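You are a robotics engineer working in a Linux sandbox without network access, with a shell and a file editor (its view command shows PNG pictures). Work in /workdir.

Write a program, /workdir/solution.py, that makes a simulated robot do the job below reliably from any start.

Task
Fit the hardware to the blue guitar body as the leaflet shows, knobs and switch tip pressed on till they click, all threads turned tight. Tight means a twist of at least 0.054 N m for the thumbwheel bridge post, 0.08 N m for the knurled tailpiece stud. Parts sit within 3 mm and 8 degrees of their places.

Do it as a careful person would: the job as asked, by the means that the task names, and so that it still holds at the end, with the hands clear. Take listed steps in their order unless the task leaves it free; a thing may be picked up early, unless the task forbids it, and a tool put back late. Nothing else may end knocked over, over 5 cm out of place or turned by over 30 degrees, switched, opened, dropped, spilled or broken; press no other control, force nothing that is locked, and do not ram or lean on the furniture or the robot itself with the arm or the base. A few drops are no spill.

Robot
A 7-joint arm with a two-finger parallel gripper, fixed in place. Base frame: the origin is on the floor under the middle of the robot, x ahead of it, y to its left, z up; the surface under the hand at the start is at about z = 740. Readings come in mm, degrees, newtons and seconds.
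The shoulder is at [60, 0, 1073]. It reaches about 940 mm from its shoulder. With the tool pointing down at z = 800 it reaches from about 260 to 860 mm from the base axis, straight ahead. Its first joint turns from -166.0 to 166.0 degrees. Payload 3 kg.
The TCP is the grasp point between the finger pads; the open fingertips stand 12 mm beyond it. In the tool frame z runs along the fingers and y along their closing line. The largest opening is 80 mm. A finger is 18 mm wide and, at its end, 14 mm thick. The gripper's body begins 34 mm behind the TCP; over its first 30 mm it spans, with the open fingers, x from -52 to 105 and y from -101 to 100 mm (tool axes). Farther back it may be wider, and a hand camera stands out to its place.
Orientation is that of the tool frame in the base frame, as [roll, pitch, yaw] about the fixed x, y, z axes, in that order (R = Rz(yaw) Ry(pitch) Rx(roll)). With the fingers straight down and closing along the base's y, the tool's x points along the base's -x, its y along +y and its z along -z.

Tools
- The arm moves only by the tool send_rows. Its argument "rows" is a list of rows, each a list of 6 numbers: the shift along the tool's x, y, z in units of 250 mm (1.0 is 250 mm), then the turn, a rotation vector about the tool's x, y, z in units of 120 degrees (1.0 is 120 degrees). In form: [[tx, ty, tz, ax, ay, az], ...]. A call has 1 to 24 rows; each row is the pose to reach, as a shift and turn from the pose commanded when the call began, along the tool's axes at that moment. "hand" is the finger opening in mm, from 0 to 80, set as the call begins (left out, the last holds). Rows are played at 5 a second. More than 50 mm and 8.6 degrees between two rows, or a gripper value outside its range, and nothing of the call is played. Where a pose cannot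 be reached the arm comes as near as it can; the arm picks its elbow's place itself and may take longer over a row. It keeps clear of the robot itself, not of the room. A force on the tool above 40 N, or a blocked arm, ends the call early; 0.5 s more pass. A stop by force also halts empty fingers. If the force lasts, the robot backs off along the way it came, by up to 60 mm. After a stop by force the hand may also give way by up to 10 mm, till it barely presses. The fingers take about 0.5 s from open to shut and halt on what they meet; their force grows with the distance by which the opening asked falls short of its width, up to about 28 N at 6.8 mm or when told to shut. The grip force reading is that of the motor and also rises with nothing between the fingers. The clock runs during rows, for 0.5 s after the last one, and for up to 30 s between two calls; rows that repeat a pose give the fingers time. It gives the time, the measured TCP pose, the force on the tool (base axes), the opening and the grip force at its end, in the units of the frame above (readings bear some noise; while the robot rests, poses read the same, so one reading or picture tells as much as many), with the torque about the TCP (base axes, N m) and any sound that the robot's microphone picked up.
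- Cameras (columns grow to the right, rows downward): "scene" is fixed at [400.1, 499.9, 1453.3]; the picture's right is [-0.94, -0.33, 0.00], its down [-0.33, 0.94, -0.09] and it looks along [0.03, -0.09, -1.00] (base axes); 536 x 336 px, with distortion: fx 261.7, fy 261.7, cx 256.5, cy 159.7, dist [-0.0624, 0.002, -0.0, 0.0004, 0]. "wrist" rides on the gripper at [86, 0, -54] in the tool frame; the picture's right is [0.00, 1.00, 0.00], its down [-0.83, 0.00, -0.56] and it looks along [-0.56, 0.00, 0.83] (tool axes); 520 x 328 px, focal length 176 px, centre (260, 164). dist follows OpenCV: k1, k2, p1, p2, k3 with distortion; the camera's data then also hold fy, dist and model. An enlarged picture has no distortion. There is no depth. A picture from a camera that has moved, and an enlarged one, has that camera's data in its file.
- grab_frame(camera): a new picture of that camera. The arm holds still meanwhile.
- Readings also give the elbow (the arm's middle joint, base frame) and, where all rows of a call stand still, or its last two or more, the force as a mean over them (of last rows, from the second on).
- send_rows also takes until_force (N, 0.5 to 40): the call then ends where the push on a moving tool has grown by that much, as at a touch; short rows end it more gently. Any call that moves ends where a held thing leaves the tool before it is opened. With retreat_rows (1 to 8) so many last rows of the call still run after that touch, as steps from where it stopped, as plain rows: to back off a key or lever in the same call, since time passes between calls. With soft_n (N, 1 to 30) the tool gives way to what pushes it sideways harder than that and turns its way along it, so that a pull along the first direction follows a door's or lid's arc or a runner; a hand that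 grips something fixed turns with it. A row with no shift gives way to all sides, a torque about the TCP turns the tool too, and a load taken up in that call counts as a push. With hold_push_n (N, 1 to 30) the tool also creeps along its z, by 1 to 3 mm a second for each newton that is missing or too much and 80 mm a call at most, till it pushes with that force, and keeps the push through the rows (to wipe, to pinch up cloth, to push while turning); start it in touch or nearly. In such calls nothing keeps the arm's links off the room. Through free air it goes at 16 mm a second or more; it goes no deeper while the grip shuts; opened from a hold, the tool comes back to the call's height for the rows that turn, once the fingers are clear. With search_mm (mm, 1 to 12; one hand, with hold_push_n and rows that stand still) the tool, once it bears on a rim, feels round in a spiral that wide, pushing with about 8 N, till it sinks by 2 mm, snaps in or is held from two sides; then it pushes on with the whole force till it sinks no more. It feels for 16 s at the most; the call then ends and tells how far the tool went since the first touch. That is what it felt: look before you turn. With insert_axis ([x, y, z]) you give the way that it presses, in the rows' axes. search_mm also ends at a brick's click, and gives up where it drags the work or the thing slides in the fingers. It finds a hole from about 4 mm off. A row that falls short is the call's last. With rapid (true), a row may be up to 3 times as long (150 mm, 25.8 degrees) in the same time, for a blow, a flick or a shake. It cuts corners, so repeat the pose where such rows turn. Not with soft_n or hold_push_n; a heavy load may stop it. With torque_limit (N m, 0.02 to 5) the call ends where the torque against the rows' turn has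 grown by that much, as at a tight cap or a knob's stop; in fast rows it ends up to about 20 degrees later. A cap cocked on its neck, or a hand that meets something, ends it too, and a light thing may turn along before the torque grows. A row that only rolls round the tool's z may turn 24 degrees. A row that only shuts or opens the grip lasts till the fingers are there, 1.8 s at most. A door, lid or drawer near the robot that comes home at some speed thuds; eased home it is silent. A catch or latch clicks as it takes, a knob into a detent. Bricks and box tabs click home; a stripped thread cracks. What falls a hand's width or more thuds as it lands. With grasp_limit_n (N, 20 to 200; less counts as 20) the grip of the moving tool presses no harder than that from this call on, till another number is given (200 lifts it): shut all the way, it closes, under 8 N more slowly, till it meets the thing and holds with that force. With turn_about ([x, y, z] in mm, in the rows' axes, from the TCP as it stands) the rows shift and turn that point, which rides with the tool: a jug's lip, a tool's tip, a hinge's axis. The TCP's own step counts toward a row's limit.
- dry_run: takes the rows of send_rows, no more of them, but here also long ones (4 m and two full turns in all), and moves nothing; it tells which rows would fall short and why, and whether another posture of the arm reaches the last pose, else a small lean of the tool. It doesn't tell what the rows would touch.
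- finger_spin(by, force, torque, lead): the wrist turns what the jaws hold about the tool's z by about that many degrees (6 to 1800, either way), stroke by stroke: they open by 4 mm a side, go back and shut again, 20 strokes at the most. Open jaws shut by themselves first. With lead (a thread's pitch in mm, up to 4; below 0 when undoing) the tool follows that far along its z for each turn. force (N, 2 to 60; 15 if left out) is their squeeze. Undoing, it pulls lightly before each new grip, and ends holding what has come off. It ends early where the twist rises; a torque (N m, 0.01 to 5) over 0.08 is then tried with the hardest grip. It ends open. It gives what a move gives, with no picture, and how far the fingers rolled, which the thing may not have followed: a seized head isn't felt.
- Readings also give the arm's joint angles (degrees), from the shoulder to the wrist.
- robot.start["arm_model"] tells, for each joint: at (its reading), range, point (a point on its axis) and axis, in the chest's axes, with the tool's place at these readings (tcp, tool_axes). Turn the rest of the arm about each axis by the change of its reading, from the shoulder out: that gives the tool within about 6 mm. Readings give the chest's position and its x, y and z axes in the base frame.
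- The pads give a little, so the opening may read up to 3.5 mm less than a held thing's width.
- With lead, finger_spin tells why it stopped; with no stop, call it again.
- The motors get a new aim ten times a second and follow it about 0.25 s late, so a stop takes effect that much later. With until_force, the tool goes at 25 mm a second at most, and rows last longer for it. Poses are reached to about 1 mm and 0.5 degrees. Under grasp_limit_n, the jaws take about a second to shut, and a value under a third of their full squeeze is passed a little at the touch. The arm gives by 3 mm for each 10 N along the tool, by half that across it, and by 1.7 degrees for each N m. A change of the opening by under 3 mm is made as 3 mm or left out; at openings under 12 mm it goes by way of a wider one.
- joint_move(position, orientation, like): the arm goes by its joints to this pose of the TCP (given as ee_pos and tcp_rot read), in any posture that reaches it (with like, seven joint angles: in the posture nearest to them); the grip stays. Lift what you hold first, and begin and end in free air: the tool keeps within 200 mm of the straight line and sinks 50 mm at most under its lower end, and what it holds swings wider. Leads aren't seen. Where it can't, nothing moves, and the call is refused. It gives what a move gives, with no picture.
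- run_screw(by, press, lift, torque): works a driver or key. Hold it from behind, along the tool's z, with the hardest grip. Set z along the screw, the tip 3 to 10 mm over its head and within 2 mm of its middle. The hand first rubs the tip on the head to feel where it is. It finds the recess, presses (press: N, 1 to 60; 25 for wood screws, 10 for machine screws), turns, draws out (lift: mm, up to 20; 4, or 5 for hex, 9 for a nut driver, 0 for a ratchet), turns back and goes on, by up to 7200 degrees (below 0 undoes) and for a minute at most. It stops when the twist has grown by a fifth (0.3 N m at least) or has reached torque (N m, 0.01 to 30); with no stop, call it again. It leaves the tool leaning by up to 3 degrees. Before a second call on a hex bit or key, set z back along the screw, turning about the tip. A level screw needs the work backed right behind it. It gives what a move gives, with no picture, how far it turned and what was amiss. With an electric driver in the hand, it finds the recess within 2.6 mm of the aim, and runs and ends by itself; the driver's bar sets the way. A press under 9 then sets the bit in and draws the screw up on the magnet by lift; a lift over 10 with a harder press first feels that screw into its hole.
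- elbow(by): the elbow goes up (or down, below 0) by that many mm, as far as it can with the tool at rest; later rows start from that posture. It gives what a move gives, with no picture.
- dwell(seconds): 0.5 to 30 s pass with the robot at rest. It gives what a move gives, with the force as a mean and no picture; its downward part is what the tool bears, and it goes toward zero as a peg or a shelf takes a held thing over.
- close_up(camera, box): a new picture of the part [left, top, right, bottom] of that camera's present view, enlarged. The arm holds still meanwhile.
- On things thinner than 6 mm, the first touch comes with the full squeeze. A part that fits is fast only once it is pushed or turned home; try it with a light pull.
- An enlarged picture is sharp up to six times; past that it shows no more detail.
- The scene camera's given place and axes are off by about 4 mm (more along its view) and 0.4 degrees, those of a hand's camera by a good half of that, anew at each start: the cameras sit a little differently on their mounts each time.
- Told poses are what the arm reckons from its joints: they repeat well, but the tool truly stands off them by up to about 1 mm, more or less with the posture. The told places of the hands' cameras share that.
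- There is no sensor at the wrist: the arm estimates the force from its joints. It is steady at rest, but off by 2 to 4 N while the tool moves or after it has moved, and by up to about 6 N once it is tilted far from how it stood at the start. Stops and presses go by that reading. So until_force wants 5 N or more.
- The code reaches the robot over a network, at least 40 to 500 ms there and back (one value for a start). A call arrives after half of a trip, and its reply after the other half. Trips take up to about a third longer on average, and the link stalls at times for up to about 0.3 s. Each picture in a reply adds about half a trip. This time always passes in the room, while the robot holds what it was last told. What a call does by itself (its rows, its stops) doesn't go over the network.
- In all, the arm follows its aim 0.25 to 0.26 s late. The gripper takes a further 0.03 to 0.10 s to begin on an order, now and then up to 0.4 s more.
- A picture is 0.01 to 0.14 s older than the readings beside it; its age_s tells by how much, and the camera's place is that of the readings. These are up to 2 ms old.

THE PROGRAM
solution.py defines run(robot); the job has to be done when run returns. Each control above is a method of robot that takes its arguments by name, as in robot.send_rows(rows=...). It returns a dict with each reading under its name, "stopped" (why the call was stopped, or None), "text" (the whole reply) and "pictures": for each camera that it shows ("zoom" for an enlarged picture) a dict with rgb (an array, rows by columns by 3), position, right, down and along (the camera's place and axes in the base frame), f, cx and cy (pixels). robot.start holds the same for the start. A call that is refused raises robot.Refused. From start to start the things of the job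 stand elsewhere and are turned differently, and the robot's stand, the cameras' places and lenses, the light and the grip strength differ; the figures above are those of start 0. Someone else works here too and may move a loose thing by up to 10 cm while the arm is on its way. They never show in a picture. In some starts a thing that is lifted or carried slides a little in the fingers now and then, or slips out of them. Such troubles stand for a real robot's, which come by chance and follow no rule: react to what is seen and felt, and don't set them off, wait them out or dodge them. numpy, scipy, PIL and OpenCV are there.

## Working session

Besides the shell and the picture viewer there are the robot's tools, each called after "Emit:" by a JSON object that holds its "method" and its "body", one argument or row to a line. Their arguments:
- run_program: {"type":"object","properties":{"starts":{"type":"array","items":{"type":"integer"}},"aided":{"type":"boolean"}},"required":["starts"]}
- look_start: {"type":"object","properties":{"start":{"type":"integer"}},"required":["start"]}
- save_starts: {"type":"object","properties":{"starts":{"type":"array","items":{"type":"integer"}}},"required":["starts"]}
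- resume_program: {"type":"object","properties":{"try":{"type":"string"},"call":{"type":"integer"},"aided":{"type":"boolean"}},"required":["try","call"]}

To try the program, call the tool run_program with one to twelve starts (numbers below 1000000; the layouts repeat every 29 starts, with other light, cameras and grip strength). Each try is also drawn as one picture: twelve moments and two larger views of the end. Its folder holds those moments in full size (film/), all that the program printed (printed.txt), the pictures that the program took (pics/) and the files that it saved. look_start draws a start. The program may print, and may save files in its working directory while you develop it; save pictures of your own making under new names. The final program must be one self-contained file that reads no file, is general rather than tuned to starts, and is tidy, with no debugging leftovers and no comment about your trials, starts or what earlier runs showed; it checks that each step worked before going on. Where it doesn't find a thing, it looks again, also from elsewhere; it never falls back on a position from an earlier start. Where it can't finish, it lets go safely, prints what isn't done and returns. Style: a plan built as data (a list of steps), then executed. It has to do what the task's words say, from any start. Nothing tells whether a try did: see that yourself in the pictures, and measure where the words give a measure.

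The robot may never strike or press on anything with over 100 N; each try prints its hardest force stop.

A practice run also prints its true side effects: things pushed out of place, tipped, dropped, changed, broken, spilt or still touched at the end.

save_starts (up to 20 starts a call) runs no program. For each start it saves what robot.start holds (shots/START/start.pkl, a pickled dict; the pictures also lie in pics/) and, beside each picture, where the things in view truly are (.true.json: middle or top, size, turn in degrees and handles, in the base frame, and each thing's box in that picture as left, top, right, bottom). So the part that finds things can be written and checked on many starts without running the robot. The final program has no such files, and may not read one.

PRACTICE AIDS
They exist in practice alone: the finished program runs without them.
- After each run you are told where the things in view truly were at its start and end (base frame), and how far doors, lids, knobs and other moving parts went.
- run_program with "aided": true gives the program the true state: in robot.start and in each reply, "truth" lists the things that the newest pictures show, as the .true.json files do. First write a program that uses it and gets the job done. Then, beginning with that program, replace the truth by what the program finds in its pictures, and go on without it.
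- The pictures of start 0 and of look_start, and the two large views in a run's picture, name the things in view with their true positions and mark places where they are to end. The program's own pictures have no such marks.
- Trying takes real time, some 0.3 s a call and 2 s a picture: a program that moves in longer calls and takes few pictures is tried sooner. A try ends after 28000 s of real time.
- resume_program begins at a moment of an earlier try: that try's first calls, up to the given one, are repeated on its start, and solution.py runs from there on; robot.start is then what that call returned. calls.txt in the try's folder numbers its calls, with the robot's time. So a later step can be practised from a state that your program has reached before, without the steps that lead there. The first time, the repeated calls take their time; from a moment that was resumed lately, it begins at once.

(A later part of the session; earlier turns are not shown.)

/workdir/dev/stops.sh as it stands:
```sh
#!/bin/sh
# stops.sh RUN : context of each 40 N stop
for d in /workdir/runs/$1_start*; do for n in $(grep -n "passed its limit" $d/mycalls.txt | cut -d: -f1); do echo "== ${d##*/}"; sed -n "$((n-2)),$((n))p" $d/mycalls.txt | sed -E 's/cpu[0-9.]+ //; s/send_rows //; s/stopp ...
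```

Emit:
{"method": "run_program", "body": {
  "starts": [4,7,9,11,12,14,17,18]
}}

```text
start 4: the program ran to its end; ended at 1687 s after 1038 calls; force stops 0; side effects: none; picture: runs/018_start4/film.png
truly, at the start (base frame, mm): blue guitar body middle [455.0, 390.0, 771.0], turned -47.0 degrees; cream humbucker middle [640.0, 147.0, 763.0], turned -44.0 degrees; pickup ring middle [702.0, 242.0, 752.0], turned -67.0 degrees; black humbucker middle [674.0, 93.0, 763.0], turned 148.0 degrees; pickup ring middle [819.0, 189.0, 753.0], turned -79.0 degrees; guitar bridge middle [274.0, 606.0, 761.0], turned 170.0 degrees; gold tailpiece middle [291.0, 723.0, 757.0], turned 146.0 degrees; switch washer middle [594.0, 90.0, 758.0], turned -44.0 degrees; thumbwheel bridge post middle [157.0, 598.0, 761.0], turned -92.0 degrees; knurled tailpiece stud middle [233.0, 726.0, 761.0], turned -43.0 degrees; thumbwheel bridge post middle [120.0, 530.0, 761.0], turned -35.0 degrees; knurled tailpiece stud middle [160.0, 460.0, 752.0], turned 39.0 degrees; gold volume knob middle [356.0, 661.0, 756.0], turned -107.0 degrees; black tone knob middle [181.0, 542.0, 756.0], turned -165.0 degrees; gold volume knob middle [216.0, 634.0, 756.0], turned 129.0 degrees; black tone knob middle [183.0, 672.0, 756.0], turned -44.0 degrees
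truly, at the end (base frame, mm): blue guitar body middle [454.0, 389.0, 771.0], turned -46.0 degrees; cream humbucker middle [518.0, 326.0, 780.0], turned -47.0 degrees; pickup ring middle [453.0, 395.0, 787.0], turned -46.0 degrees; black humbucker middle [453.0, 395.0, 780.0], turned 134.0 degrees; pickup ring middle [519.0, 326.0, 787.0], turned -47.0 degrees; guitar bridge middle [423.0, 426.0, 795.0], turned 134.0 degrees; gold tailpiece middle [390.0, 460.0, 792.0], turned -46.0 degrees; switch washer middle [619.0, 354.0, 785.0], turned -18.0 degrees; thumbwheel bridge post middle [396.0, 400.0, 789.0], turned 109.0 degrees; knurled tailpiece stud middle [420.0, 489.0, 787.0], turned -83.0 degrees; thumbwheel bridge post middle [450.0, 451.0, 789.0], turned -43.0 degrees; knurled tailpiece stud middle [360.0, 432.0, 787.0], turned 24.0 degrees; gold volume knob middle [318.0, 353.0, 793.0], turned -123.0 degrees; black tone knob middle [271.0, 408.0, 793.0], turned 172.0 degrees; gold volume knob middle [365.0, 368.0, 793.0], turned 98.0 degrees; black tone knob middle [315.0, 420.0, 793.0], turned -62.0 degrees
Trouble: the stud does not show under the fingers.
The stud is not where it was.
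All the hardware is fitted.

start 7: the program ran to its end; ended at 1866 s after 1001 calls; force stops 0; side effects: none; picture: runs/018_start7/film.png
truly, at the start (base frame, mm): blue guitar body middle [521.0, -16.0, 771.0], turned -88.0 degrees; cream humbucker middle [446.0, -309.0, 763.0], turned -94.0 degrees; pickup ring middle [560.0, -317.0, 752.0], turned -94.0 degrees; black humbucker middle [441.0, -381.0, 763.0], turned -94.0 degrees; pickup ring middle [556.0, -389.0, 752.0], turned -94.0 degrees; guitar bridge middle [497.0, 311.0, 761.0], turned -112.0 degrees; gold tailpiece middle [558.0, 365.0, 763.0], turned -90.0 degrees; switch washer middle [372.0, -311.0, 758.0], turned -94.0 degrees; thumbwheel bridge post middle [638.0, 317.0, 752.0], turned -18.0 degrees; knurled tailpiece stud middle [352.0, 352.0, 761.0], turned -179.0 degrees; thumbwheel bridge post middle [412.0, 392.0, 761.0], turned 3.0 degrees; knurled tailpiece stud middle [639.0, 409.0, 752.0], turned 16.0 degrees; gold volume knob middle [359.0, 391.0, 756.0], turned 76.0 degrees; black tone knob middle [418.0, 312.0, 756.0], turned -86.0 degrees; gold volume knob middle [365.0, 249.0, 752.0], turned -87.0 degrees; black tone knob middle [525.0, 407.0, 756.0], turned -176.0 degrees
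truly, at the end (base frame, mm): blue guitar body middle [521.0, -16.0, 771.0], turned -88.0 degrees; cream humbucker middle [527.0, -104.0, 780.0], turned -88.0 degrees; pickup ring middle [527.0, -104.0, 787.0], turned -88.0 degrees; black humbucker middle [523.0, -10.0, 780.0], turned -88.0 degrees; pickup ring middle [523.0, -10.0, 787.0], turned -88.0 degrees; guitar bridge middle [522.0, 33.0, 795.0], turned -88.0 degrees; gold tailpiece middle [520.0, 80.0, 792.0], turned -88.0 degrees; switch washer middle [619.0, -152.0, 785.0], turned -66.0 degrees; thumbwheel bridge post middle [559.0, 34.0, 789.0], turned -162.0 degrees; knurled tailpiece stud middle [479.0, 79.0, 787.0], turned 155.0 degrees; thumbwheel bridge post middle [485.0, 31.0, 789.0], turned -2.0 degrees; knurled tailpiece stud middle [561.0, 82.0, 787.0], turned 128.0 degrees; gold volume knob middle [440.0, 28.0, 793.0], turned 29.0 degrees; black tone knob middle [438.0, 100.0, 793.0], turned -106.0 degrees; gold volume knob middle [395.0, 48.0, 793.0], turned -113.0 degrees; black tone knob middle [397.0, 120.0, 793.0], turned 156.0 degrees
Trouble: the arm fell short (None).
Trouble: the post does not show under the fingers.
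The post is not where it was.
All the hardware is fitted.

start 9: the program ran to its end; ended at 1876 s after 988 calls; force stops 0; side effects: none; picture: runs/018_start9/film.png
truly, at the start (base frame, mm): blue guitar body middle [500.0, 288.0, 771.0], turned -45.0 degrees; cream humbucker middle [622.0, 53.0, 759.0], turned 132.0 degrees; pickup ring middle [761.0, 107.0, 752.0], turned -48.0 degrees; black humbucker middle [709.0, -55.0, 763.0], turned 2.0 degrees; pickup ring middle [826.0, 33.0, 752.0], turned -49.0 degrees; guitar bridge middle [251.0, 500.0, 763.0], turned 123.0 degrees; gold tailpiece middle [258.0, 580.0, 763.0], turned -56.0 degrees; switch washer middle [624.0, -22.0, 758.0], turned -48.0 degrees; thumbwheel bridge post middle [237.0, 612.0, 761.0], turned 99.0 degrees; knurled tailpiece stud middle [176.0, 465.0, 761.0], turned -145.0 degrees; thumbwheel bridge post middle [303.0, 564.0, 761.0], turned -117.0 degrees; knurled tailpiece stud middle [443.0, 574.0, 752.0], turned 178.0 degrees; gold volume knob middle [105.0, 476.0, 756.0], turned -56.0 degrees; black tone knob middle [182.0, 386.0, 752.0], turned -124.0 degrees; gold volume knob middle [221.0, 414.0, 751.0], turned -93.0 degrees; black tone knob middle [134.0, 511.0, 756.0], turned 0.0 degrees
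truly, at the end (base frame, mm): blue guitar body middle [500.0, 288.0, 771.0], turned -45.0 degrees; cream humbucker middle [565.0, 226.0, 780.0], turned 135.0 degrees; pickup ring middle [498.0, 293.0, 787.0], turned -45.0 degrees; black humbucker middle [498.0, 293.0, 780.0], turned 135.0 degrees; pickup ring middle [565.0, 226.0, 787.0], turned -45.0 degrees; guitar bridge middle [467.0, 324.0, 795.0], turned 135.0 degrees; gold tailpiece middle [434.0, 357.0, 792.0], turned -45.0 degrees; switch washer middle [665.0, 257.0, 785.0], turned -23.0 degrees; thumbwheel bridge post middle [442.0, 297.0, 789.0], turned 174.0 degrees; knurled tailpiece stud middle [463.0, 386.0, 787.0], turned 56.0 degrees; thumbwheel bridge post middle [494.0, 350.0, 789.0], turned 5.0 degrees; knurled tailpiece stud middle [405.0, 328.0, 787.0], turned 69.0 degrees; gold volume knob middle [411.0, 264.0, 793.0], turned -123.0 degrees; black tone knob middle [316.0, 302.0, 793.0], turned -82.0 degrees; gold volume knob middle [365.0, 248.0, 793.0], turned -146.0 degrees; black tone knob middle [360.0, 315.0, 793.0], turned -35.0 degrees
All the hardware is fitted.

start 11: the program ran to its end; ended at 1644 s after 953 calls; force stops 0; side effects: none; picture: runs/018_start11/film.png
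truly, at the start (base frame, mm): blue guitar body middle [397.0, 314.0, 771.0], turned -43.0 degrees; cream humbucker middle [554.0, 70.0, 763.0], turned -45.0 degrees; pickup ring middle [636.0, 151.0, 752.0], turned -45.0 degrees; black humbucker middle [660.0, -9.0, 759.0], turned 116.0 degrees; pickup ring middle [737.0, 88.0, 752.0], turned 82.0 degrees; guitar bridge middle [285.0, 620.0, 753.0], turned 5.0 degrees; gold tailpiece middle [172.0, 617.0, 763.0], turned -45.0 degrees; switch washer middle [507.0, 15.0, 758.0], turned -45.0 degrees; gold volume knob middle [35.0, 470.0, 756.0], turned -140.0 degrees; black tone knob middle [128.0, 407.0, 751.0], turned 88.0 degrees; gold volume knob middle [168.0, 668.0, 756.0], turned -25.0 degrees; black tone knob middle [200.0, 527.0, 756.0], turned 17.0 degrees; switch tip middle [656.0, 73.0, 757.0], turned -1.0 degrees; hardware leaflet middle [659.0, 520.0, 873.0], turned -51.0 degrees; bridge parts board middle [144.0, 547.0, 748.0], turned -45.0 degrees; pickup parts board middle [605.0, 69.0, 750.0], turned -45.0 degrees
truly, at the end (base frame, mm): blue guitar body middle [397.0, 314.0, 771.0], turned -43.0 degrees; cream humbucker middle [464.0, 255.0, 780.0], turned -43.0 degrees; pickup ring middle [394.0, 320.0, 787.0], turned -43.0 degrees; black humbucker middle [394.0, 320.0, 780.0], turned 137.0 degrees; pickup ring middle [464.0, 255.0, 787.0], turned 137.0 degrees; guitar bridge middle [364.0, 348.0, 795.0], turned -43.0 degrees; gold tailpiece middle [329.0, 381.0, 792.0], turned -43.0 degrees; switch washer middle [563.0, 288.0, 785.0], turned -21.0 degrees; thumbwheel bridge post middle [389.0, 376.0, 789.0], turned -102.0 degrees; knurled tailpiece stud middle [300.0, 351.0, 787.0],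 turned 81.0 degrees; thumbwheel bridge post middle [338.0, 322.0, 789.0], turned 57.0 degrees; knurled tailpiece stud middle [357.0, 411.0, 787.0], turned -124.0 degrees; gold volume knob middle [309.0, 287.0, 793.0], turned 178.0 degrees; black tone knob middle [213.0, 322.0, 793.0], turned -29.0 degrees; gold volume knob middle [263.0, 270.0, 793.0], turned -48.0 degrees; black tone knob middle [256.0, 337.0, 793.0], turned 6.0 degrees
All the hardware is fitted.

start 12: the program ran to its end; ended at 1672 s after 1010 calls; force stops 0; side effects: none; picture: runs/018_start12/film.png
truly, at the start (base frame, mm): blue guitar body middle [465.0, -3.0, 771.0], turned -92.0 degrees; cream humbucker middle [398.0, -295.0, 763.0], turned -89.0 degrees; pickup ring middle [521.0, -277.0, 752.0], turned 101.0 degrees; black humbucker middle [402.0, -400.0, 763.0], turned 146.0 degrees; pickup ring middle [509.0, -405.0, 752.0], turned -151.0 degrees; guitar bridge middle [542.0, 261.0, 755.0], turned -112.0 degrees; gold tailpiece middle [498.0, 352.0, 763.0], turned -109.0 degrees; switch washer middle [325.0, -303.0, 758.0], turned -89.0 degrees; thumbwheel bridge post middle [335.0, 404.0, 761.0], turned 41.0 degrees; knurled tailpiece stud middle [288.0, 330.0, 752.0], turned 177.0 degrees; thumbwheel bridge post middle [385.0, 391.0, 761.0], turned -107.0 degrees; knurled tailpiece stud middle [343.0, 304.0, 761.0], turned -98.0 degrees; gold volume knob middle [562.0, 417.0, 754.0], turned -44.0 degrees; black tone knob middle [381.0, 294.0, 756.0], turned -148.0 degrees; gold volume knob middle [469.0, 292.0, 756.0], turned 151.0 degrees; black tone knob middle [328.0, 264.0, 756.0], turned 158.0 degrees
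truly, at the end (base frame, mm): blue guitar body middle [464.0, -3.0, 771.0], turned -92.0 degrees; cream humbucker middle [463.0, -92.0, 780.0], turned -92.0 degrees; pickup ring middle [467.0, 2.0, 787.0], turned 87.0 degrees; black humbucker middle [467.0, 2.0, 780.0], turned -92.0 degrees; pickup ring middle [464.0, -91.0, 787.0], turned -92.0 degrees; guitar bridge middle [468.0, 45.0, 795.0], turned -92.0 degrees; gold tailpiece middle [470.0, 93.0, 792.0], turned -92.0 degrees; switch washer middle [554.0, -145.0, 785.0], turned -54.0 degrees; thumbwheel bridge post middle [431.0, 46.0, 789.0], turned -50.0 degrees; knurled tailpiece stud middle [429.0, 94.0, 787.0], turned -65.0 degrees; thumbwheel bridge post middle [505.0, 44.0, 789.0], turned -119.0 degrees; knurled tailpiece stud middle [511.0, 92.0, 787.0], turned 74.0 degrees; gold volume knob middle [343.0, 70.0, 793.0], turned 90.0 degrees; black tone knob middle [389.0, 118.0, 793.0], turned -169.0 degrees; gold volume knob middle [386.0, 46.0, 793.0], turned 120.0 degrees; black tone knob middle [350.0, 141.0, 793.0], turned 137.0 degrees
Trouble: the post does not show under the fingers.
The post is not where it was.
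All the hardware is fitted.

start 14: the program ran to its end; ended at 1659 s after 955 calls; force stops 1, the hardest at 40 N; side effects: none; picture: runs/018_start14/film.png
truly, at the start (base frame, mm): blue guitar body middle [491.0, 2.0, 771.0], turned -90.0 degrees; cream humbucker middle [443.0, -283.0, 763.0], turned -94.0 degrees; pickup ring middle [558.0, -292.0, 752.0], turned -94.0 degrees; black humbucker middle [440.0, -409.0, 760.0], turned 0.0 degrees; pickup ring middle [509.0, -362.0, 752.0], turned 100.0 degrees; guitar bridge middle [464.0, 344.0, 763.0], turned -89.0 degrees; gold tailpiece middle [600.0, 381.0, 758.0], turned 105.0 degrees; switch washer middle [370.0, -284.0, 758.0], turned -94.0 degrees; thumbwheel bridge post middle [616.0, 320.0, 761.0], turned -18.0 degrees; knurled tailpiece stud middle [436.0, 257.0, 761.0], turned 60.0 degrees; thumbwheel bridge post middle [416.0, 422.0, 752.0], turned -11.0 degrees; knurled tailpiece stud middle [346.0, 258.0, 752.0], turned -9.0 degrees; gold volume knob middle [347.0, 416.0, 747.0], turned 82.0 degrees; black tone knob middle [381.0, 332.0, 756.0], turned -1.0 degrees; gold volume knob middle [392.0, 251.0, 756.0], turned -101.0 degrees; black tone knob middle [600.0, 253.0, 756.0], turned 143.0 degrees
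truly, at the end (base frame, mm): blue guitar body middle [489.0, 2.0, 771.0], turned -89.0 degrees; cream humbucker middle [492.0, -86.0, 780.0], turned -89.0 degrees; pickup ring middle [492.0, 8.0, 787.0], turned -89.0 degrees; black humbucker middle [492.0, 8.0, 780.0], turned 91.0 degrees; pickup ring middle [492.0, -87.0, 787.0], turned 91.0 degrees; guitar bridge middle [491.0, 51.0, 795.0], turned -89.0 degrees; gold tailpiece middle [490.0, 98.0, 792.0], turned -89.0 degrees; switch washer middle [586.0, -135.0, 785.0], turned -68.0 degrees; thumbwheel bridge post middle [527.0, 51.0, 789.0], turned -34.0 degrees; knurled tailpiece stud middle [449.0, 98.0, 787.0], turned 112.0 degrees; thumbwheel bridge post middle [453.0, 50.0, 789.0], turned 155.0 degrees; knurled tailpiece stud middle [531.0, 99.0, 787.0], turned 145.0 degrees; gold volume knob middle [364.0, 69.0, 793.0], turned 19.0 degrees; black tone knob middle [367.0, 141.0, 793.0], turned 10.0 degrees; gold volume knob middle [409.0, 47.0, 793.0], turned -131.0 degrees; black tone knob middle [407.0, 119.0, 793.0], turned 129.0 degrees
All the hardware is fitted.

start 17: the program ran to its end; ended at 2086 s after 1174 calls; force stops 0; side effects: none; picture: runs/018_start17/film.png
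truly, at the start (base frame, mm): blue guitar body middle [448.0, 313.0, 771.0], turned -45.0 degrees; cream humbucker middle [637.0, 70.0, 763.0], turned -49.0 degrees; pickup ring middle [724.0, 146.0, 752.0], turned -49.0 degrees; black humbucker middle [685.0, 16.0, 763.0], turned -49.0 degrees; pickup ring middle [771.0, 92.0, 752.0], turned -49.0 degrees; guitar bridge middle [322.0, 598.0, 755.0], turned -146.0 degrees; gold tailpiece middle [175.0, 606.0, 753.0], turned 108.0 degrees; switch washer middle [586.0, 17.0, 758.0], turned -49.0 degrees; thumbwheel bridge post middle [237.0, 654.0, 761.0], turned 47.0 degrees; knurled tailpiece stud middle [153.0, 502.0, 761.0], turned -111.0 degrees; thumbwheel bridge post middle [252.0, 693.0, 752.0], turned -43.0 degrees; knurled tailpiece stud middle [383.0, 644.0, 752.0], turned 172.0 degrees; gold volume knob middle [184.0, 399.0, 756.0], turned -40.0 degrees; black tone knob middle [162.0, 434.0, 756.0], turned -45.0 degrees; gold volume knob middle [84.0, 534.0, 747.0], turned 127.0 degrees; black tone knob middle [80.0, 468.0, 752.0], turned -49.0 degrees
truly, at the end (base frame, mm): blue guitar body middle [448.0, 313.0, 771.0], turned -45.0 degrees; cream humbucker middle [513.0, 253.0, 780.0], turned -45.0 degrees; pickup ring middle [513.0, 253.0, 787.0], turned -44.0 degrees; black humbucker middle [446.0, 319.0, 780.0], turned -45.0 degrees; pickup ring middle [446.0, 319.0, 787.0], turned -45.0 degrees; guitar bridge middle [416.0, 349.0, 795.0], turned 135.0 degrees; gold tailpiece middle [382.0, 382.0, 792.0], turned -45.0 degrees; switch washer middle [613.0, 282.0, 785.0], turned 5.0 degrees; thumbwheel bridge post middle [442.0, 375.0, 789.0], turned -106.0 degrees; knurled tailpiece stud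 middle [410.0, 412.0, 787.0], turned -106.0 degrees; thumbwheel bridge post middle [389.0, 323.0, 789.0], turned 164.0 degrees; knurled tailpiece stud middle [353.0, 354.0, 787.0], turned 71.0 degrees; gold volume knob middle [359.0, 289.0, 793.0], turned -75.0 degrees; black tone knob middle [308.0, 340.0, 793.0], turned -74.0 degrees; gold volume knob middle [312.0, 274.0, 793.0], turned 91.0 degrees; black tone knob middle [264.0, 327.0, 793.0], turned -96.0 degrees
Trouble: the ring slipped out of the fingers.
The ring is not where it was.
Trouble: the stud does not show under the fingers.
The stud is not where it was.
All the hardware is fitted.

start 18: the program ran to its end; ended at 1874 s after 1010 calls; force stops 0; side effects: none; picture: runs/018_start18/film.png
truly, at the start (base frame, mm): blue guitar body middle [499.0, 473.0, 771.0], turned -45.0 degrees; cream humbucker middle [638.0, 215.0, 763.0], turned -45.0 degrees; pickup ring middle [719.0, 296.0, 752.0], turned -45.0 degrees; black humbucker middle [738.0, 151.0, 762.0], turned -148.0 degrees; pickup ring middle [835.0, 264.0, 750.0], turned 151.0 degrees; guitar bridge middle [346.0, 736.0, 755.0], turned 63.0 degrees; gold tailpiece middle [273.0, 787.0, 759.0], turned 145.0 degrees; switch washer middle [591.0, 159.0, 758.0], turned -45.0 degrees; thumbwheel bridge post middle [136.0, 730.0, 752.0], turned 67.0 degrees; knurled tailpiece stud middle [207.0, 691.0, 761.0], turned -15.0 degrees; thumbwheel bridge post middle [80.0, 683.0, 748.0], turned 47.0 degrees; knurled tailpiece stud middle [235.0, 639.0, 761.0], turned -45.0 degrees; gold volume knob middle [211.0, 597.0, 756.0], turned 178.0 degrees; black tone knob middle [156.0, 665.0, 756.0], turned -2.0 degrees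; gold volume knob middle [262.0, 668.0, 756.0], turned -116.0 degrees; black tone knob middle [58.0, 638.0, 752.0], turned 105.0 degrees
truly, at the end (base frame, mm): blue guitar body middle [498.0, 473.0, 771.0], turned -45.0 degrees; cream humbucker middle [564.0, 411.0, 780.0], turned -45.0 degrees; pickup ring middle [497.0, 478.0, 787.0], turned -45.0 degrees; black humbucker middle [497.0, 479.0, 780.0], turned -45.0 degrees; pickup ring middle [564.0, 411.0, 787.0], turned 135.0 degrees; guitar bridge middle [466.0, 509.0, 795.0], turned 135.0 degrees; gold tailpiece middle [432.0, 541.0, 792.0], turned -45.0 degrees; switch washer middle [664.0, 442.0, 785.0], turned -27.0 degrees; thumbwheel bridge post middle [492.0, 534.0, 789.0], turned -169.0 degrees; knurled tailpiece stud middle [403.0, 513.0, 787.0], turned 6.0 degrees; thumbwheel bridge post middle [440.0, 482.0, 789.0], turned 60.0 degrees; knurled tailpiece stud middle [461.0, 571.0, 787.0], turned 165.0 degrees; gold volume knob middle [363.0, 432.0, 793.0], turned 160.0 degrees; black tone knob middle [359.0, 499.0, 793.0], turned -28.0 degrees; gold volume knob middle [410.0, 448.0, 793.0], turned -132.0 degrees; black tone knob middle [315.0, 486.0, 793.0], turned 5.0 degrees
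All the hardware is fitted.
```

```bash
cd /workdir; for d in runs/018_start*; do echo "$d twist: $(grep -c 'twist the' $d/notes.txt)/$(grep -c ' twist ' $d/notes.txt) clicks: $(grep -E 'pressed' $d/notes.txt | awk '{printf "%s ", $NF}')"; done; grep -h ' twist ' runs/018_start4/notes.txt | cut -c1-220; sh dev/stops.sh 018 2>/dev/null | cut -c1-220; grep -B6 -A3 "fell short" runs/018_start7/notes.txt | cut -c1-200
```

```text
runs/018_start11 twist: 4/4 clicks: True True True True True 
runs/018_start12 twist: 4/4 clicks: True True True True True 
runs/018_start14 twist: 4/4 clicks: True True True True True 
runs/018_start17 twist: 4/4 clicks: True True True True True 
runs/018_start18 twist: 4/4 clicks: True True True True True 
runs/018_start4 twist: 4/4 clicks: True True True True True 
runs/018_start7 twist: 4/4 clicks: True True True True True 
runs/018_start9 twist: 4/4 clicks: True True True True True 
#309 p58 t510 twist the twist at the wrist rose to the torque asked for 1
#494 p84 t832 twist the twist at the wrist rose to the torque asked for 1
#580 p92 t1013 twist the twist at the wrist rose to the torque asked for 1
#669 p100 t1207 twist the twist at the wrist rose to the torque asked for 0
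== 018_start14
#873 t1551.1 close_up {} [586.1, -134.1, 826.5] [179.9, 0.4, -119.0] F[0.6, 0.7, 1.0] w32.8 q[-15, 23, 1, 128, 0, 28, -76]  
#874 t1553.1 {'rows': 3, 'until_force': 9} [585.9, -134.6, 815.4] [180.0, -0.6, -119.0] F[-0.3, -0.1, 1.9] w32.8 q[-14, 25, 0, 128, -1, 27, -74]  
#875 t1556.8 {'rows': 17, 'until_force': 6} [585.5, -134.8, 796.6] [180.0, -0.6, -119.0] F[-0.3, -0.1, 0.8] w32.8 q[-14, 27, 0, 128, -1, 25, -74]  row 15
#871 p137 t1550 grip [0 0 -0.1] [-0.1 -0.6 -0] (0.79 0.79)
#873 p138 t1551 register [0.56 -0.81 -0.25] 165 261
#876 p138 t1558 lowered [0.1 0.2] 2.2
#70 p20 t108 found post [639 317 753] 0 1.96
#70 p20 t108 found tip [633 -402 747] 0 1.63
#70 p20 t108 found stud [640 409 752] 0 1.53
#70 p20 t108 found stud [353 352 761] 0 1.36
#70 p20 t108 STEP 0 black humbucker rss 321
#74 p20 t150 at expect < slide < travel < two_views < inspect
#74 p20 t150 PRINT Trouble: the arm fell short (None).
#85 p22 t163 measured [524.1 -16.7 783.6] [1440 1793]
#85 p22 t163 STEP 0 black humbucker rss 321
#95 p24 t183 inspect black humbucker ([440.8 -381.4 763.8] 0 [0.79 0.55 1.4])
```

View /workdir/runs/018_start14/film.png

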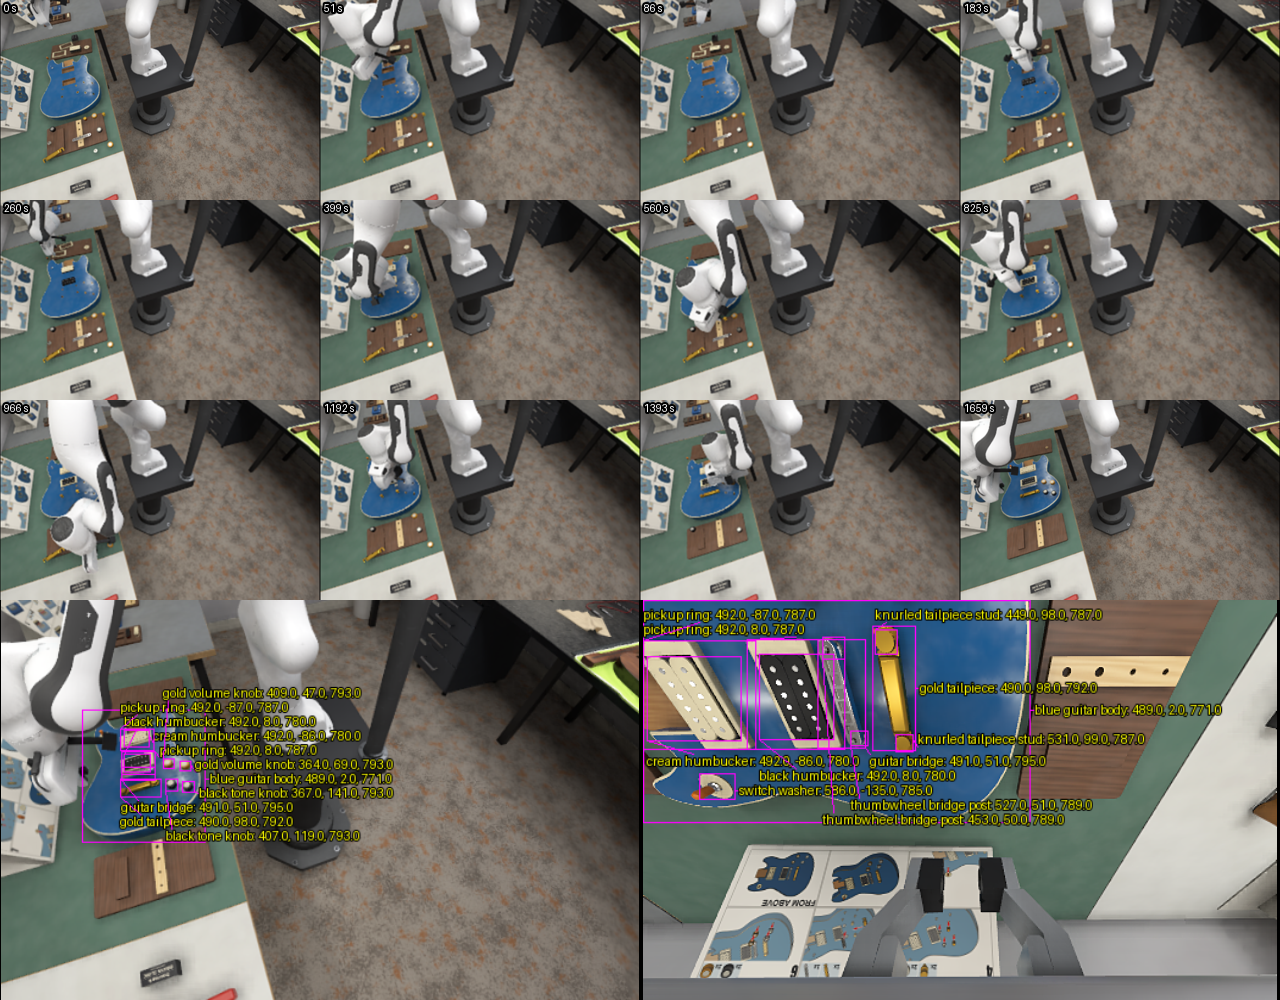

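```bash
cd /workdir && ls dev; grep -h "finger_spin" runs/0{0,1}*/mycalls.txt 2>/dev/null | sed 's/.*q\[[^]]*\]//' | sort | uniq -c | sort -rn | head; grep -h " twist " runs/*/notes.txt | cut -d' ' -f4- | sort | uniq -c | sort -rn | head; sed -n '66,76p' runs/018_start7/mycalls.txt | cut -c1-200
```

```text
ba.py
base0.py
build.sh
collect.py
collect2.py
devrun.py
exp1.py
exp2.py
exp3.py
exp4.py
expbase.py
find.sh
furn.pkl
lib.py
loc.sh
pio.py
see.py
stops.sh
sub.py
sum.sh
t_find.py
t_furn.py
t_grasp.py
t_leaf.py
t_loc.py
t_locrep.py
t_mat.py
t_plan.py
t_show.py
train0.py
train1.pkl
train1.py
train2.py
truth.py
    114   the twist at the wrist rose to the torque asked for
      3   
     54 twist the twist at the wrist rose to the torque asked for 1
     41 twist the twist at the wrist rose to the torque asked for 2
     17 twist the twist at the wrist rose to the torque asked for 0
      3 twist None 20
      2 twist the twist at the wrist rose to the torque asked for 8
#66 t104.0 cpu0.0 dwell {'seconds': 0.5} [564.1, -320.6, 947.0] [-179.9, -34.0, -0.1] F[-1.3, 0.8, 0.6] w79.8 q[-30, 12, -1, 129, 64, 19, 91]  
#67 t104.0 cpu0.0 close_up {} [564.1, -320.6, 947.0] [-179.9, -34.0, -0.1] F[-1.3, 0.8, 0.6] w79.8 q[-30, 12, -1, 129, 64, 19, 91]  
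#68 t106.3 cpu0.0 joint_move {} [664.1, -371.0, 946.7] [-179.8, -34.2, 0.0] F[-2.6, 0.1, 0.4] w79.8 q[-27, 27, -5, 107, 53, 24, 104]  
#69 t107.6 cpu0.0 dwell {'seconds': 0.5} [664.0, -371.1, 947.0] [-179.9, -34.3, 0.0] F[-2.6, -0.1, 0.4] w79.8 q[-27, 27, -5, 107, 53, 24, 104]  
#70 t107.6 cpu0.0 close_up {} [664.0, -371.1, 947.0] [-179.9, -34.3, 0.0] F[-2.6, -0.1, 0.4] w79.8 q[-27, 27, -5, 107, 53, 24, 104]  
#71 t141.7 cpu54.3 joint_move {} [588.0, -353.5, 955.2] [157.5, 8.9, 115.4] F[1.4, 0.2, 1.4] w79.8 q[-32, 17, -3, 120, 35, 29, 0]  
#72 t145.2 cpu0.0 joint_move {} [499.7, -330.4, 954.6] [-171.3, 9.0, -126.1] F[0.3, 1.3, 0.1] w79.8 q[-38, 6, 0, 132, 16, 34, -104]  
#73 t148.6 cpu0.0 joint_move {} [405.1, -303.0, 947.3] [-179.8, -0.2, -11.6] F[-0.9, -2.7, 1.6] w79.8 q[-39, -4, -2, 144, 0, 40, -210]  
#74 t150.4 cpu0.0 send_rows {'rows': 4} [405.8, -302.4, 920.3] [-179.8, -0.2, -11.7] F[-0.6, -0.4, 0.2] w79.8 q[18, -1, -60, 145, -1, 36, -209]  
#75 t151.4 cpu0.0 send_rows {'rows': 1, 'hand': 80.0} [405.7, -302.4, 920.3] [-179.8, -0.2, -11.7] F[-0.7, -0.1, 0.1] w79.8 q[18, -1, -59, 145, -1, 36, -209]  
#76 t153.1 cpu0.1 joint_move {} [457.1, -169.0, 919.7] [-179.8, -4.0, -8.3] F[-0.3, -1.3, 0.5] w79.8 q[17, -8, -42, 152, -8, 30, -190]  
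```

```bash
cd /workdir && sed -n '262,316p' runs/018_start4/mycalls.txt | cut -c1-175 | sed 's/cpu0.0 //; s/send_rows //'
```

```text
#262 t366.1 {'rows': 9, 'until_force': 6} [420.8, 488.2, 805.7] [-179.6, 0.4, 58.5] F[-1.0, 0.1, -0.5] w13.6 q[50, 34, 4, 114, -3, 33, -183]  stopped in row 5
#263 t367.6 {'rows': 6, 'until_force': 7} [420.8, 488.2, 805.6] [-179.9, 0.5, 58.5] F[-0.9, 0.2, -0.5] w13.6 q[50, 34, 4, 114, -4, 34, -182]  stopped in row 5
#264 t369.4 {'rows': 6, 'hold_push_n': 4.5} [420.8, 488.2, 805.6] [-179.9, 0.5, 58.6] F[-3.5, 0.3, 5.4] w13.6 q[50, 34, 4, 114, -4, 33, -182]  
#265 t373.8 {'rows': 19, 'hand': 0.0, 'turn_about': [0.7901912145774015, 0.13408064904804515, 0.0]} [421.3, 488.9, 805.2] [179.8, -0.6, -82.0] F[-4.3, -2.3, 5
#266 t378.2 {'rows': 19, 'hand': 0.0, 'turn_about': [0.7901912145774015, 0.13408064904804515, 0.0]} [421.8, 488.0, 804.6] [-179.7, 0.1, 138.4] F[-2.3, -0.9, 4
#267 t379.2 {'rows': 2} [421.8, 488.0, 804.7] [-179.7, 0.1, 138.4] F[-1.0, 1.8, -5.7] w13.6 q[98, 47, -46, 110, 48, 45, 65]  
#268 t380.0 {'rows': 1} [421.8, 488.0, 804.6] [-179.7, 0.1, 138.4] F[-2.6, -0.6, 1.5] w13.6 q[98, 47, -46, 110, 48, 45, 65]  
#269 t381.0 {'rows': 1, 'hand': 20.8} [422.0, 488.1, 803.6] [-179.7, 0.1, 138.4] F[-1.3, 0.6, -0.2] w20.6 q[98, 47, -46, 110, 48, 45, 65]  
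#270 t383.1 {'rows': 8, 'until_force': 12} [422.1, 487.2, 844.0] [-179.7, 0.1, 138.4] F[-0.9, -0.8, -2.9] w20.6 q[100, 43, -50, 112, 44, 47, 67]  
#271 t386.2 cpu0.3 joint_move {} [418.0, 460.9, 844.2] [179.9, -6.6, -125.3] F[-0.3, 0.6, -2.1] w20.6 q[84, 33, -33, 114, 24, 47, -18]  
#272 t389.1 joint_move {} [413.8, 466.2, 844.0] [173.6, 1.8, -26.4] F[-0.9, 0.1, -1.3] w20.6 q[64, 29, -11, 114, 8, 45, -107]  
#273 t391.9 joint_move {} [421.6, 488.4, 844.3] [-179.9, 0.2, 73.3] F[0.2, -0.8, -2.1] w20.6 q[45, 29, 8, 114, -7, 37, -195]  
#274 t392.7 {'rows': 1} [421.6, 488.3, 829.5] [179.8, -0.2, 73.2] F[0.1, 0.1, -1.0] w20.6 q[45, 31, 8, 114, -7, 35, -195]  
#275 t393.5 {'rows': 1, 'hand': 22.8} [421.5, 488.3, 829.3] [179.8, -0.2, 73.2] F[0.0, -0.2, -1.3] w23.4 q[45, 31, 8, 114, -8, 35, -195]  
#276 t396.5 {'rows': 12, 'until_force': 7} [421.2, 488.0, 800.6] [-179.9, 0.3, 73.2] F[-1.1, 0.9, -0.4] w23.4 q[45, 34, 8, 114, -8, 33, -194]  
#277 t397.3 {'rows': 1} [422.1, 488.8, 801.9] [-179.9, 0.3, 73.2] F[-0.8, 1.5, -0.5] w23.4 q[45, 34, 8, 113, -8, 33, -194]  
#278 t402.1 {'rows': 20, 'hand': 0.0} [421.1, 488.6, 800.9] [180.0, -0.1, 153.2] F[-4.5, -4.1, -1.1] w14.0 q[96, 46, -44, 111, 46, 43, 51]  
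#279 t405.6 {'rows': 14, 'hand': 22.8} [421.7, 488.9, 801.8] [-179.7, -0.4, 73.5] F[-0.5, 0.6, -1.9] w23.1 q[46, 34, 7, 114, -6, 32, -196]  
#280 t410.4 {'rows': 20, 'hand': 0.0} [420.8, 488.7, 801.3] [180.0, -0.1, 152.9] F[-3.1, -1.6, -0.5] w14.0 q[96, 46, -44, 111, 47, 43, 51]  
#281 t413.8 {'rows': 14, 'hand': 22.8} [421.7, 489.0, 801.8] [-179.7, 0.0, 73.8] F[-1.1, -1.2, -0.7] w22.8 q[46, 34, 8, 114, -8, 33, -195]  
#282 t414.6 {'rows': 1} [422.0, 489.0, 802.0] [-179.8, 0.0, 73.0] F[-1.7, -0.6, -0.3] w22.8 q[46, 34, 8, 114, -8, 33, -195]  
#283 t420.1 {'rows': 20, 'hand': 0.0} [421.8, 488.1, 801.2] [-180.0, 0.1, 152.7] F[-1.8, 0.2, -1.3] w14.0 q[96, 46, -44, 111, 47, 43, 52]  
#284 t424.5 {'rows': 14, 'hand': 22.8} [421.3, 487.9, 801.2] [-179.8, -0.1, 72.8] F[-1.7, 0.8, -1.4] w23.1 q[47, 34, 6, 114, -6, 32, -195]  
#285 t430.0 {'rows': 20, 'hand': 0.0} [421.7, 488.1, 801.1] [-179.9, -0.1, 152.7] F[-2.1, 1.0, -0.7] w13.6 q[96, 46, -44, 111, 47, 43, 51]  
#286 t434.2 {'rows': 14, 'hand': 22.8} [421.6, 488.2, 801.6] [180.0, 0.0, 72.9] F[-0.1, 0.4, -1.3] w23.4 q[47, 34, 6, 114, -7, 32, -195]  
#287 t439.9 {'rows': 20, 'hand': 0.0} [421.6, 488.3, 801.0] [-179.9, 0.1, 152.9] F[-0.6, 0.3, -1.1] w13.6 q[96, 46, -44, 111, 47, 43, 51]  
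#288 t444.0 {'rows': 14, 'hand': 22.8} [421.5, 488.7, 801.5] [-179.8, 0.0, 72.9] F[-1.2, -0.3, -0.3] w22.8 q[48, 34, 6, 114, -6, 32, -196]  
#289 t449.7 {'rows': 20, 'hand': 0.0} [421.1, 488.5, 801.0] [-179.8, 0.0, 152.8] F[0.4, 0.8, -2.2] w14.0 q[97, 46, -45, 111, 48, 44, 51]  
#290 t454.0 {'rows': 14, 'hand': 22.8} [421.2, 488.0, 801.6] [179.8, -0.1, 73.0] F[-0.7, 0.3, -1.6] w22.8 q[48, 34, 5, 114, -6, 32, -196]  
#291 t458.8 {'rows': 20, 'hand': 0.0} [421.6, 488.1, 801.5] [179.9, -0.2, 152.7] F[0.0, 0.9, -0.8] w14.0 q[97, 47, -45, 111, 48, 44, 50]  
#292 t462.5 {'rows': 14, 'hand': 22.8} [420.9, 488.4, 801.4] [179.8, 0.1, 73.1] F[-0.6, 0.3, -1.7] w22.8 q[48, 34, 5, 114, -6, 32, -196]  
#293 t467.3 {'rows': 20, 'hand': 0.0} [421.2, 488.4, 801.9] [-180.0, -0.1, 152.7] F[-0.7, 1.0, -1.8] w14.0 q[97, 46, -45, 111, 48, 44, 51]  
#294 t470.7 {'rows': 14, 'hand': 22.8} [421.4, 488.4, 801.7] [179.7, -0.2, 73.3] F[-0.4, -0.5, -1.1] w22.8 q[48, 34, 5, 114, -6, 32, -196]  
#295 t475.5 {'rows': 20, 'hand': 0.0} [421.6, 488.2, 801.9] [-180.0, 0.0, 152.8] F[-2.6, -0.4, -0.1] w14.0 q[96, 46, -44, 111, 47, 43, 51]  
#296 t476.5 {'rows': 1, 'hand': 22.8} [421.7, 488.2, 801.9] [-180.0, 0.0, 152.8] F[-1.9, -0.6, -0.4] w22.8 q[96, 46, -44, 111, 47, 43, 51]  
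#297 t478.1 {'rows': 5, 'until_force': 12} [421.4, 488.5, 826.3] [-180.0, 0.0, 152.8] F[0.0, 1.3, -1.4] w22.8 q[99, 44, -47, 111, 46, 46, 52]  
#298 t479.5 cpu0.7 {'rows': 1} [421.5, 488.6, 841.4] [-180.0, 0.0, 152.8] F[-2.3, 1.4, -2.4] w22.8 q[100, 42, -49, 112, 44, 46, 53]  
#299 t481.6 joint_move {} [417.4, 466.2, 841.3] [-179.6, -5.5, -135.8] F[-0.4, -0.5, -1.8] w22.8 q[77, 31, -25, 114, 19, 44, -4]  
#300 t483.8 joint_move {} [421.1, 488.9, 841.4] [179.7, 0.0, -61.4] F[-1.5, 0.2, -2.8] w22.8 q[52, 29, 2, 114, -1, 37, -64]  
#301 t484.6 {'rows': 1} [422.4, 488.2, 826.6] [-179.8, 0.1, -62.0] F[-0.2, -0.3, -1.1] w22.8 q[52, 31, 2, 114, -1, 34, -64]  
#302 t485.4 {'rows': 1, 'hand': 20.8} [421.7, 487.9, 826.0] [-179.8, 0.1, -62.1] F[-0.5, 0.2, -0.9] w19.9 q[52, 31, 2, 115, -1, 34, -64]  
#303 t488.4 {'rows': 12, 'until_force': 7} [421.8, 488.9, 799.3] [179.7, 0.1, -61.5] F[-1.2, 0.3, -1.4] w19.9 q[52, 34, 2, 113, -2, 32, -64]  
#304 t490.8 {'rows': 7, 'hand': 0.0} [421.1, 488.9, 799.3] [179.9, -0.2, -101.5] F[-2.8, 0.5, -1.6] w13.6 q[59, 34, -5, 114, 6, 32, -29]  
#305 t493.1 {'rows': 7, 'hand': 20.8} [421.5, 488.8, 799.3] [180.0, 0.2, -61.6] F[-1.5, -2.2, 0.6] w20.6 q[52, 34, 2, 114, -2, 32, -64]  
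#306 t495.4 {'rows': 7, 'hand': 0.0} [421.1, 488.7, 799.3] [180.0, -0.1, -101.3] F[-3.2, -0.8, -1.5] w13.6 q[59, 34, -5, 114, 6, 32, -29]  
#307 t497.5 {'rows': 7, 'hand': 20.8} [421.6, 488.6, 799.2] [-179.9, -0.3, -61.4] F[0.5, 0.4, -1.0] w20.6 q[52, 34, 2, 114, -2, 32, -63]  
#308 t498.7 {'rows': 3, 'hand': 20.8} [421.6, 488.4, 799.0] [-179.9, -0.2, -71.7] F[-1.7, 0.9, -2.7] w20.6 q[54, 34, 0, 114, 0, 32, -54]  
#309 t510.4 finger_spin {'by': 20, 'force': 60, 'torque': 0.092, 'lead': 1.25} [420.9, 488.6, 798.9] [180.0, -0.2, -72.5] F[-1.3, 0.6, -2.4] w22.8 q[53, 34, 0, 114, -1,
#310 t511.4 {'rows': 2, 'hand': 20.8} [421.2, 487.7, 798.8] [-179.9, -0.3, -61.6] F[0.2, 0.9, -0.8] w19.9 q[51, 34, 3, 114, -3, 32, -63]  
#311 t513.6 {'rows': 7, 'hand': 0.0} [420.9, 487.9, 798.8] [179.9, 0.1, -101.5] F[-3.1, -1.5, -1.5] w13.6 q[58, 34, -4, 114, 4, 32, -28]  
#312 t514.9 {'rows': 1, 'hand': 20.8} [421.6, 488.2, 798.4] [179.9, 0.1, -101.5] F[-2.0, 1.1, -1.4] w20.6 q[57, 34, -4, 114, 4, 32, -28]  
#313 t516.7 {'rows': 6, 'until_force': 12} [421.0, 487.8, 828.0] [179.9, 0.1, -101.5] F[-1.7, -1.0, -1.2] w20.6 q[58, 31, -4, 114, 4, 35, -28]  
#314 t517.8 cpu0.1 {'rows': 2} [421.3, 488.1, 866.6] [179.9, 0.1, -101.5] F[-0.8, -1.0, -2.9] w20.6 q[59, 26, -6, 115, 4, 39, -28]  
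#315 t519.1 joint_move {} [490.8, 526.3, 867.0] [179.9, -0.2, -101.5] F[-1.1, -0.1, -1.0] w20.6 q[50, 37, 1, 96, -1, 47, -27]  
#316 t520.2 dwell {'seconds': 0.5} [490.4, 526.2, 866.7] [179.9, -0.1, -101.5] F[-1.3, -0.3, -1.5] w20.6 q[50, 37, 1, 96, -1, 47, -27]  
```

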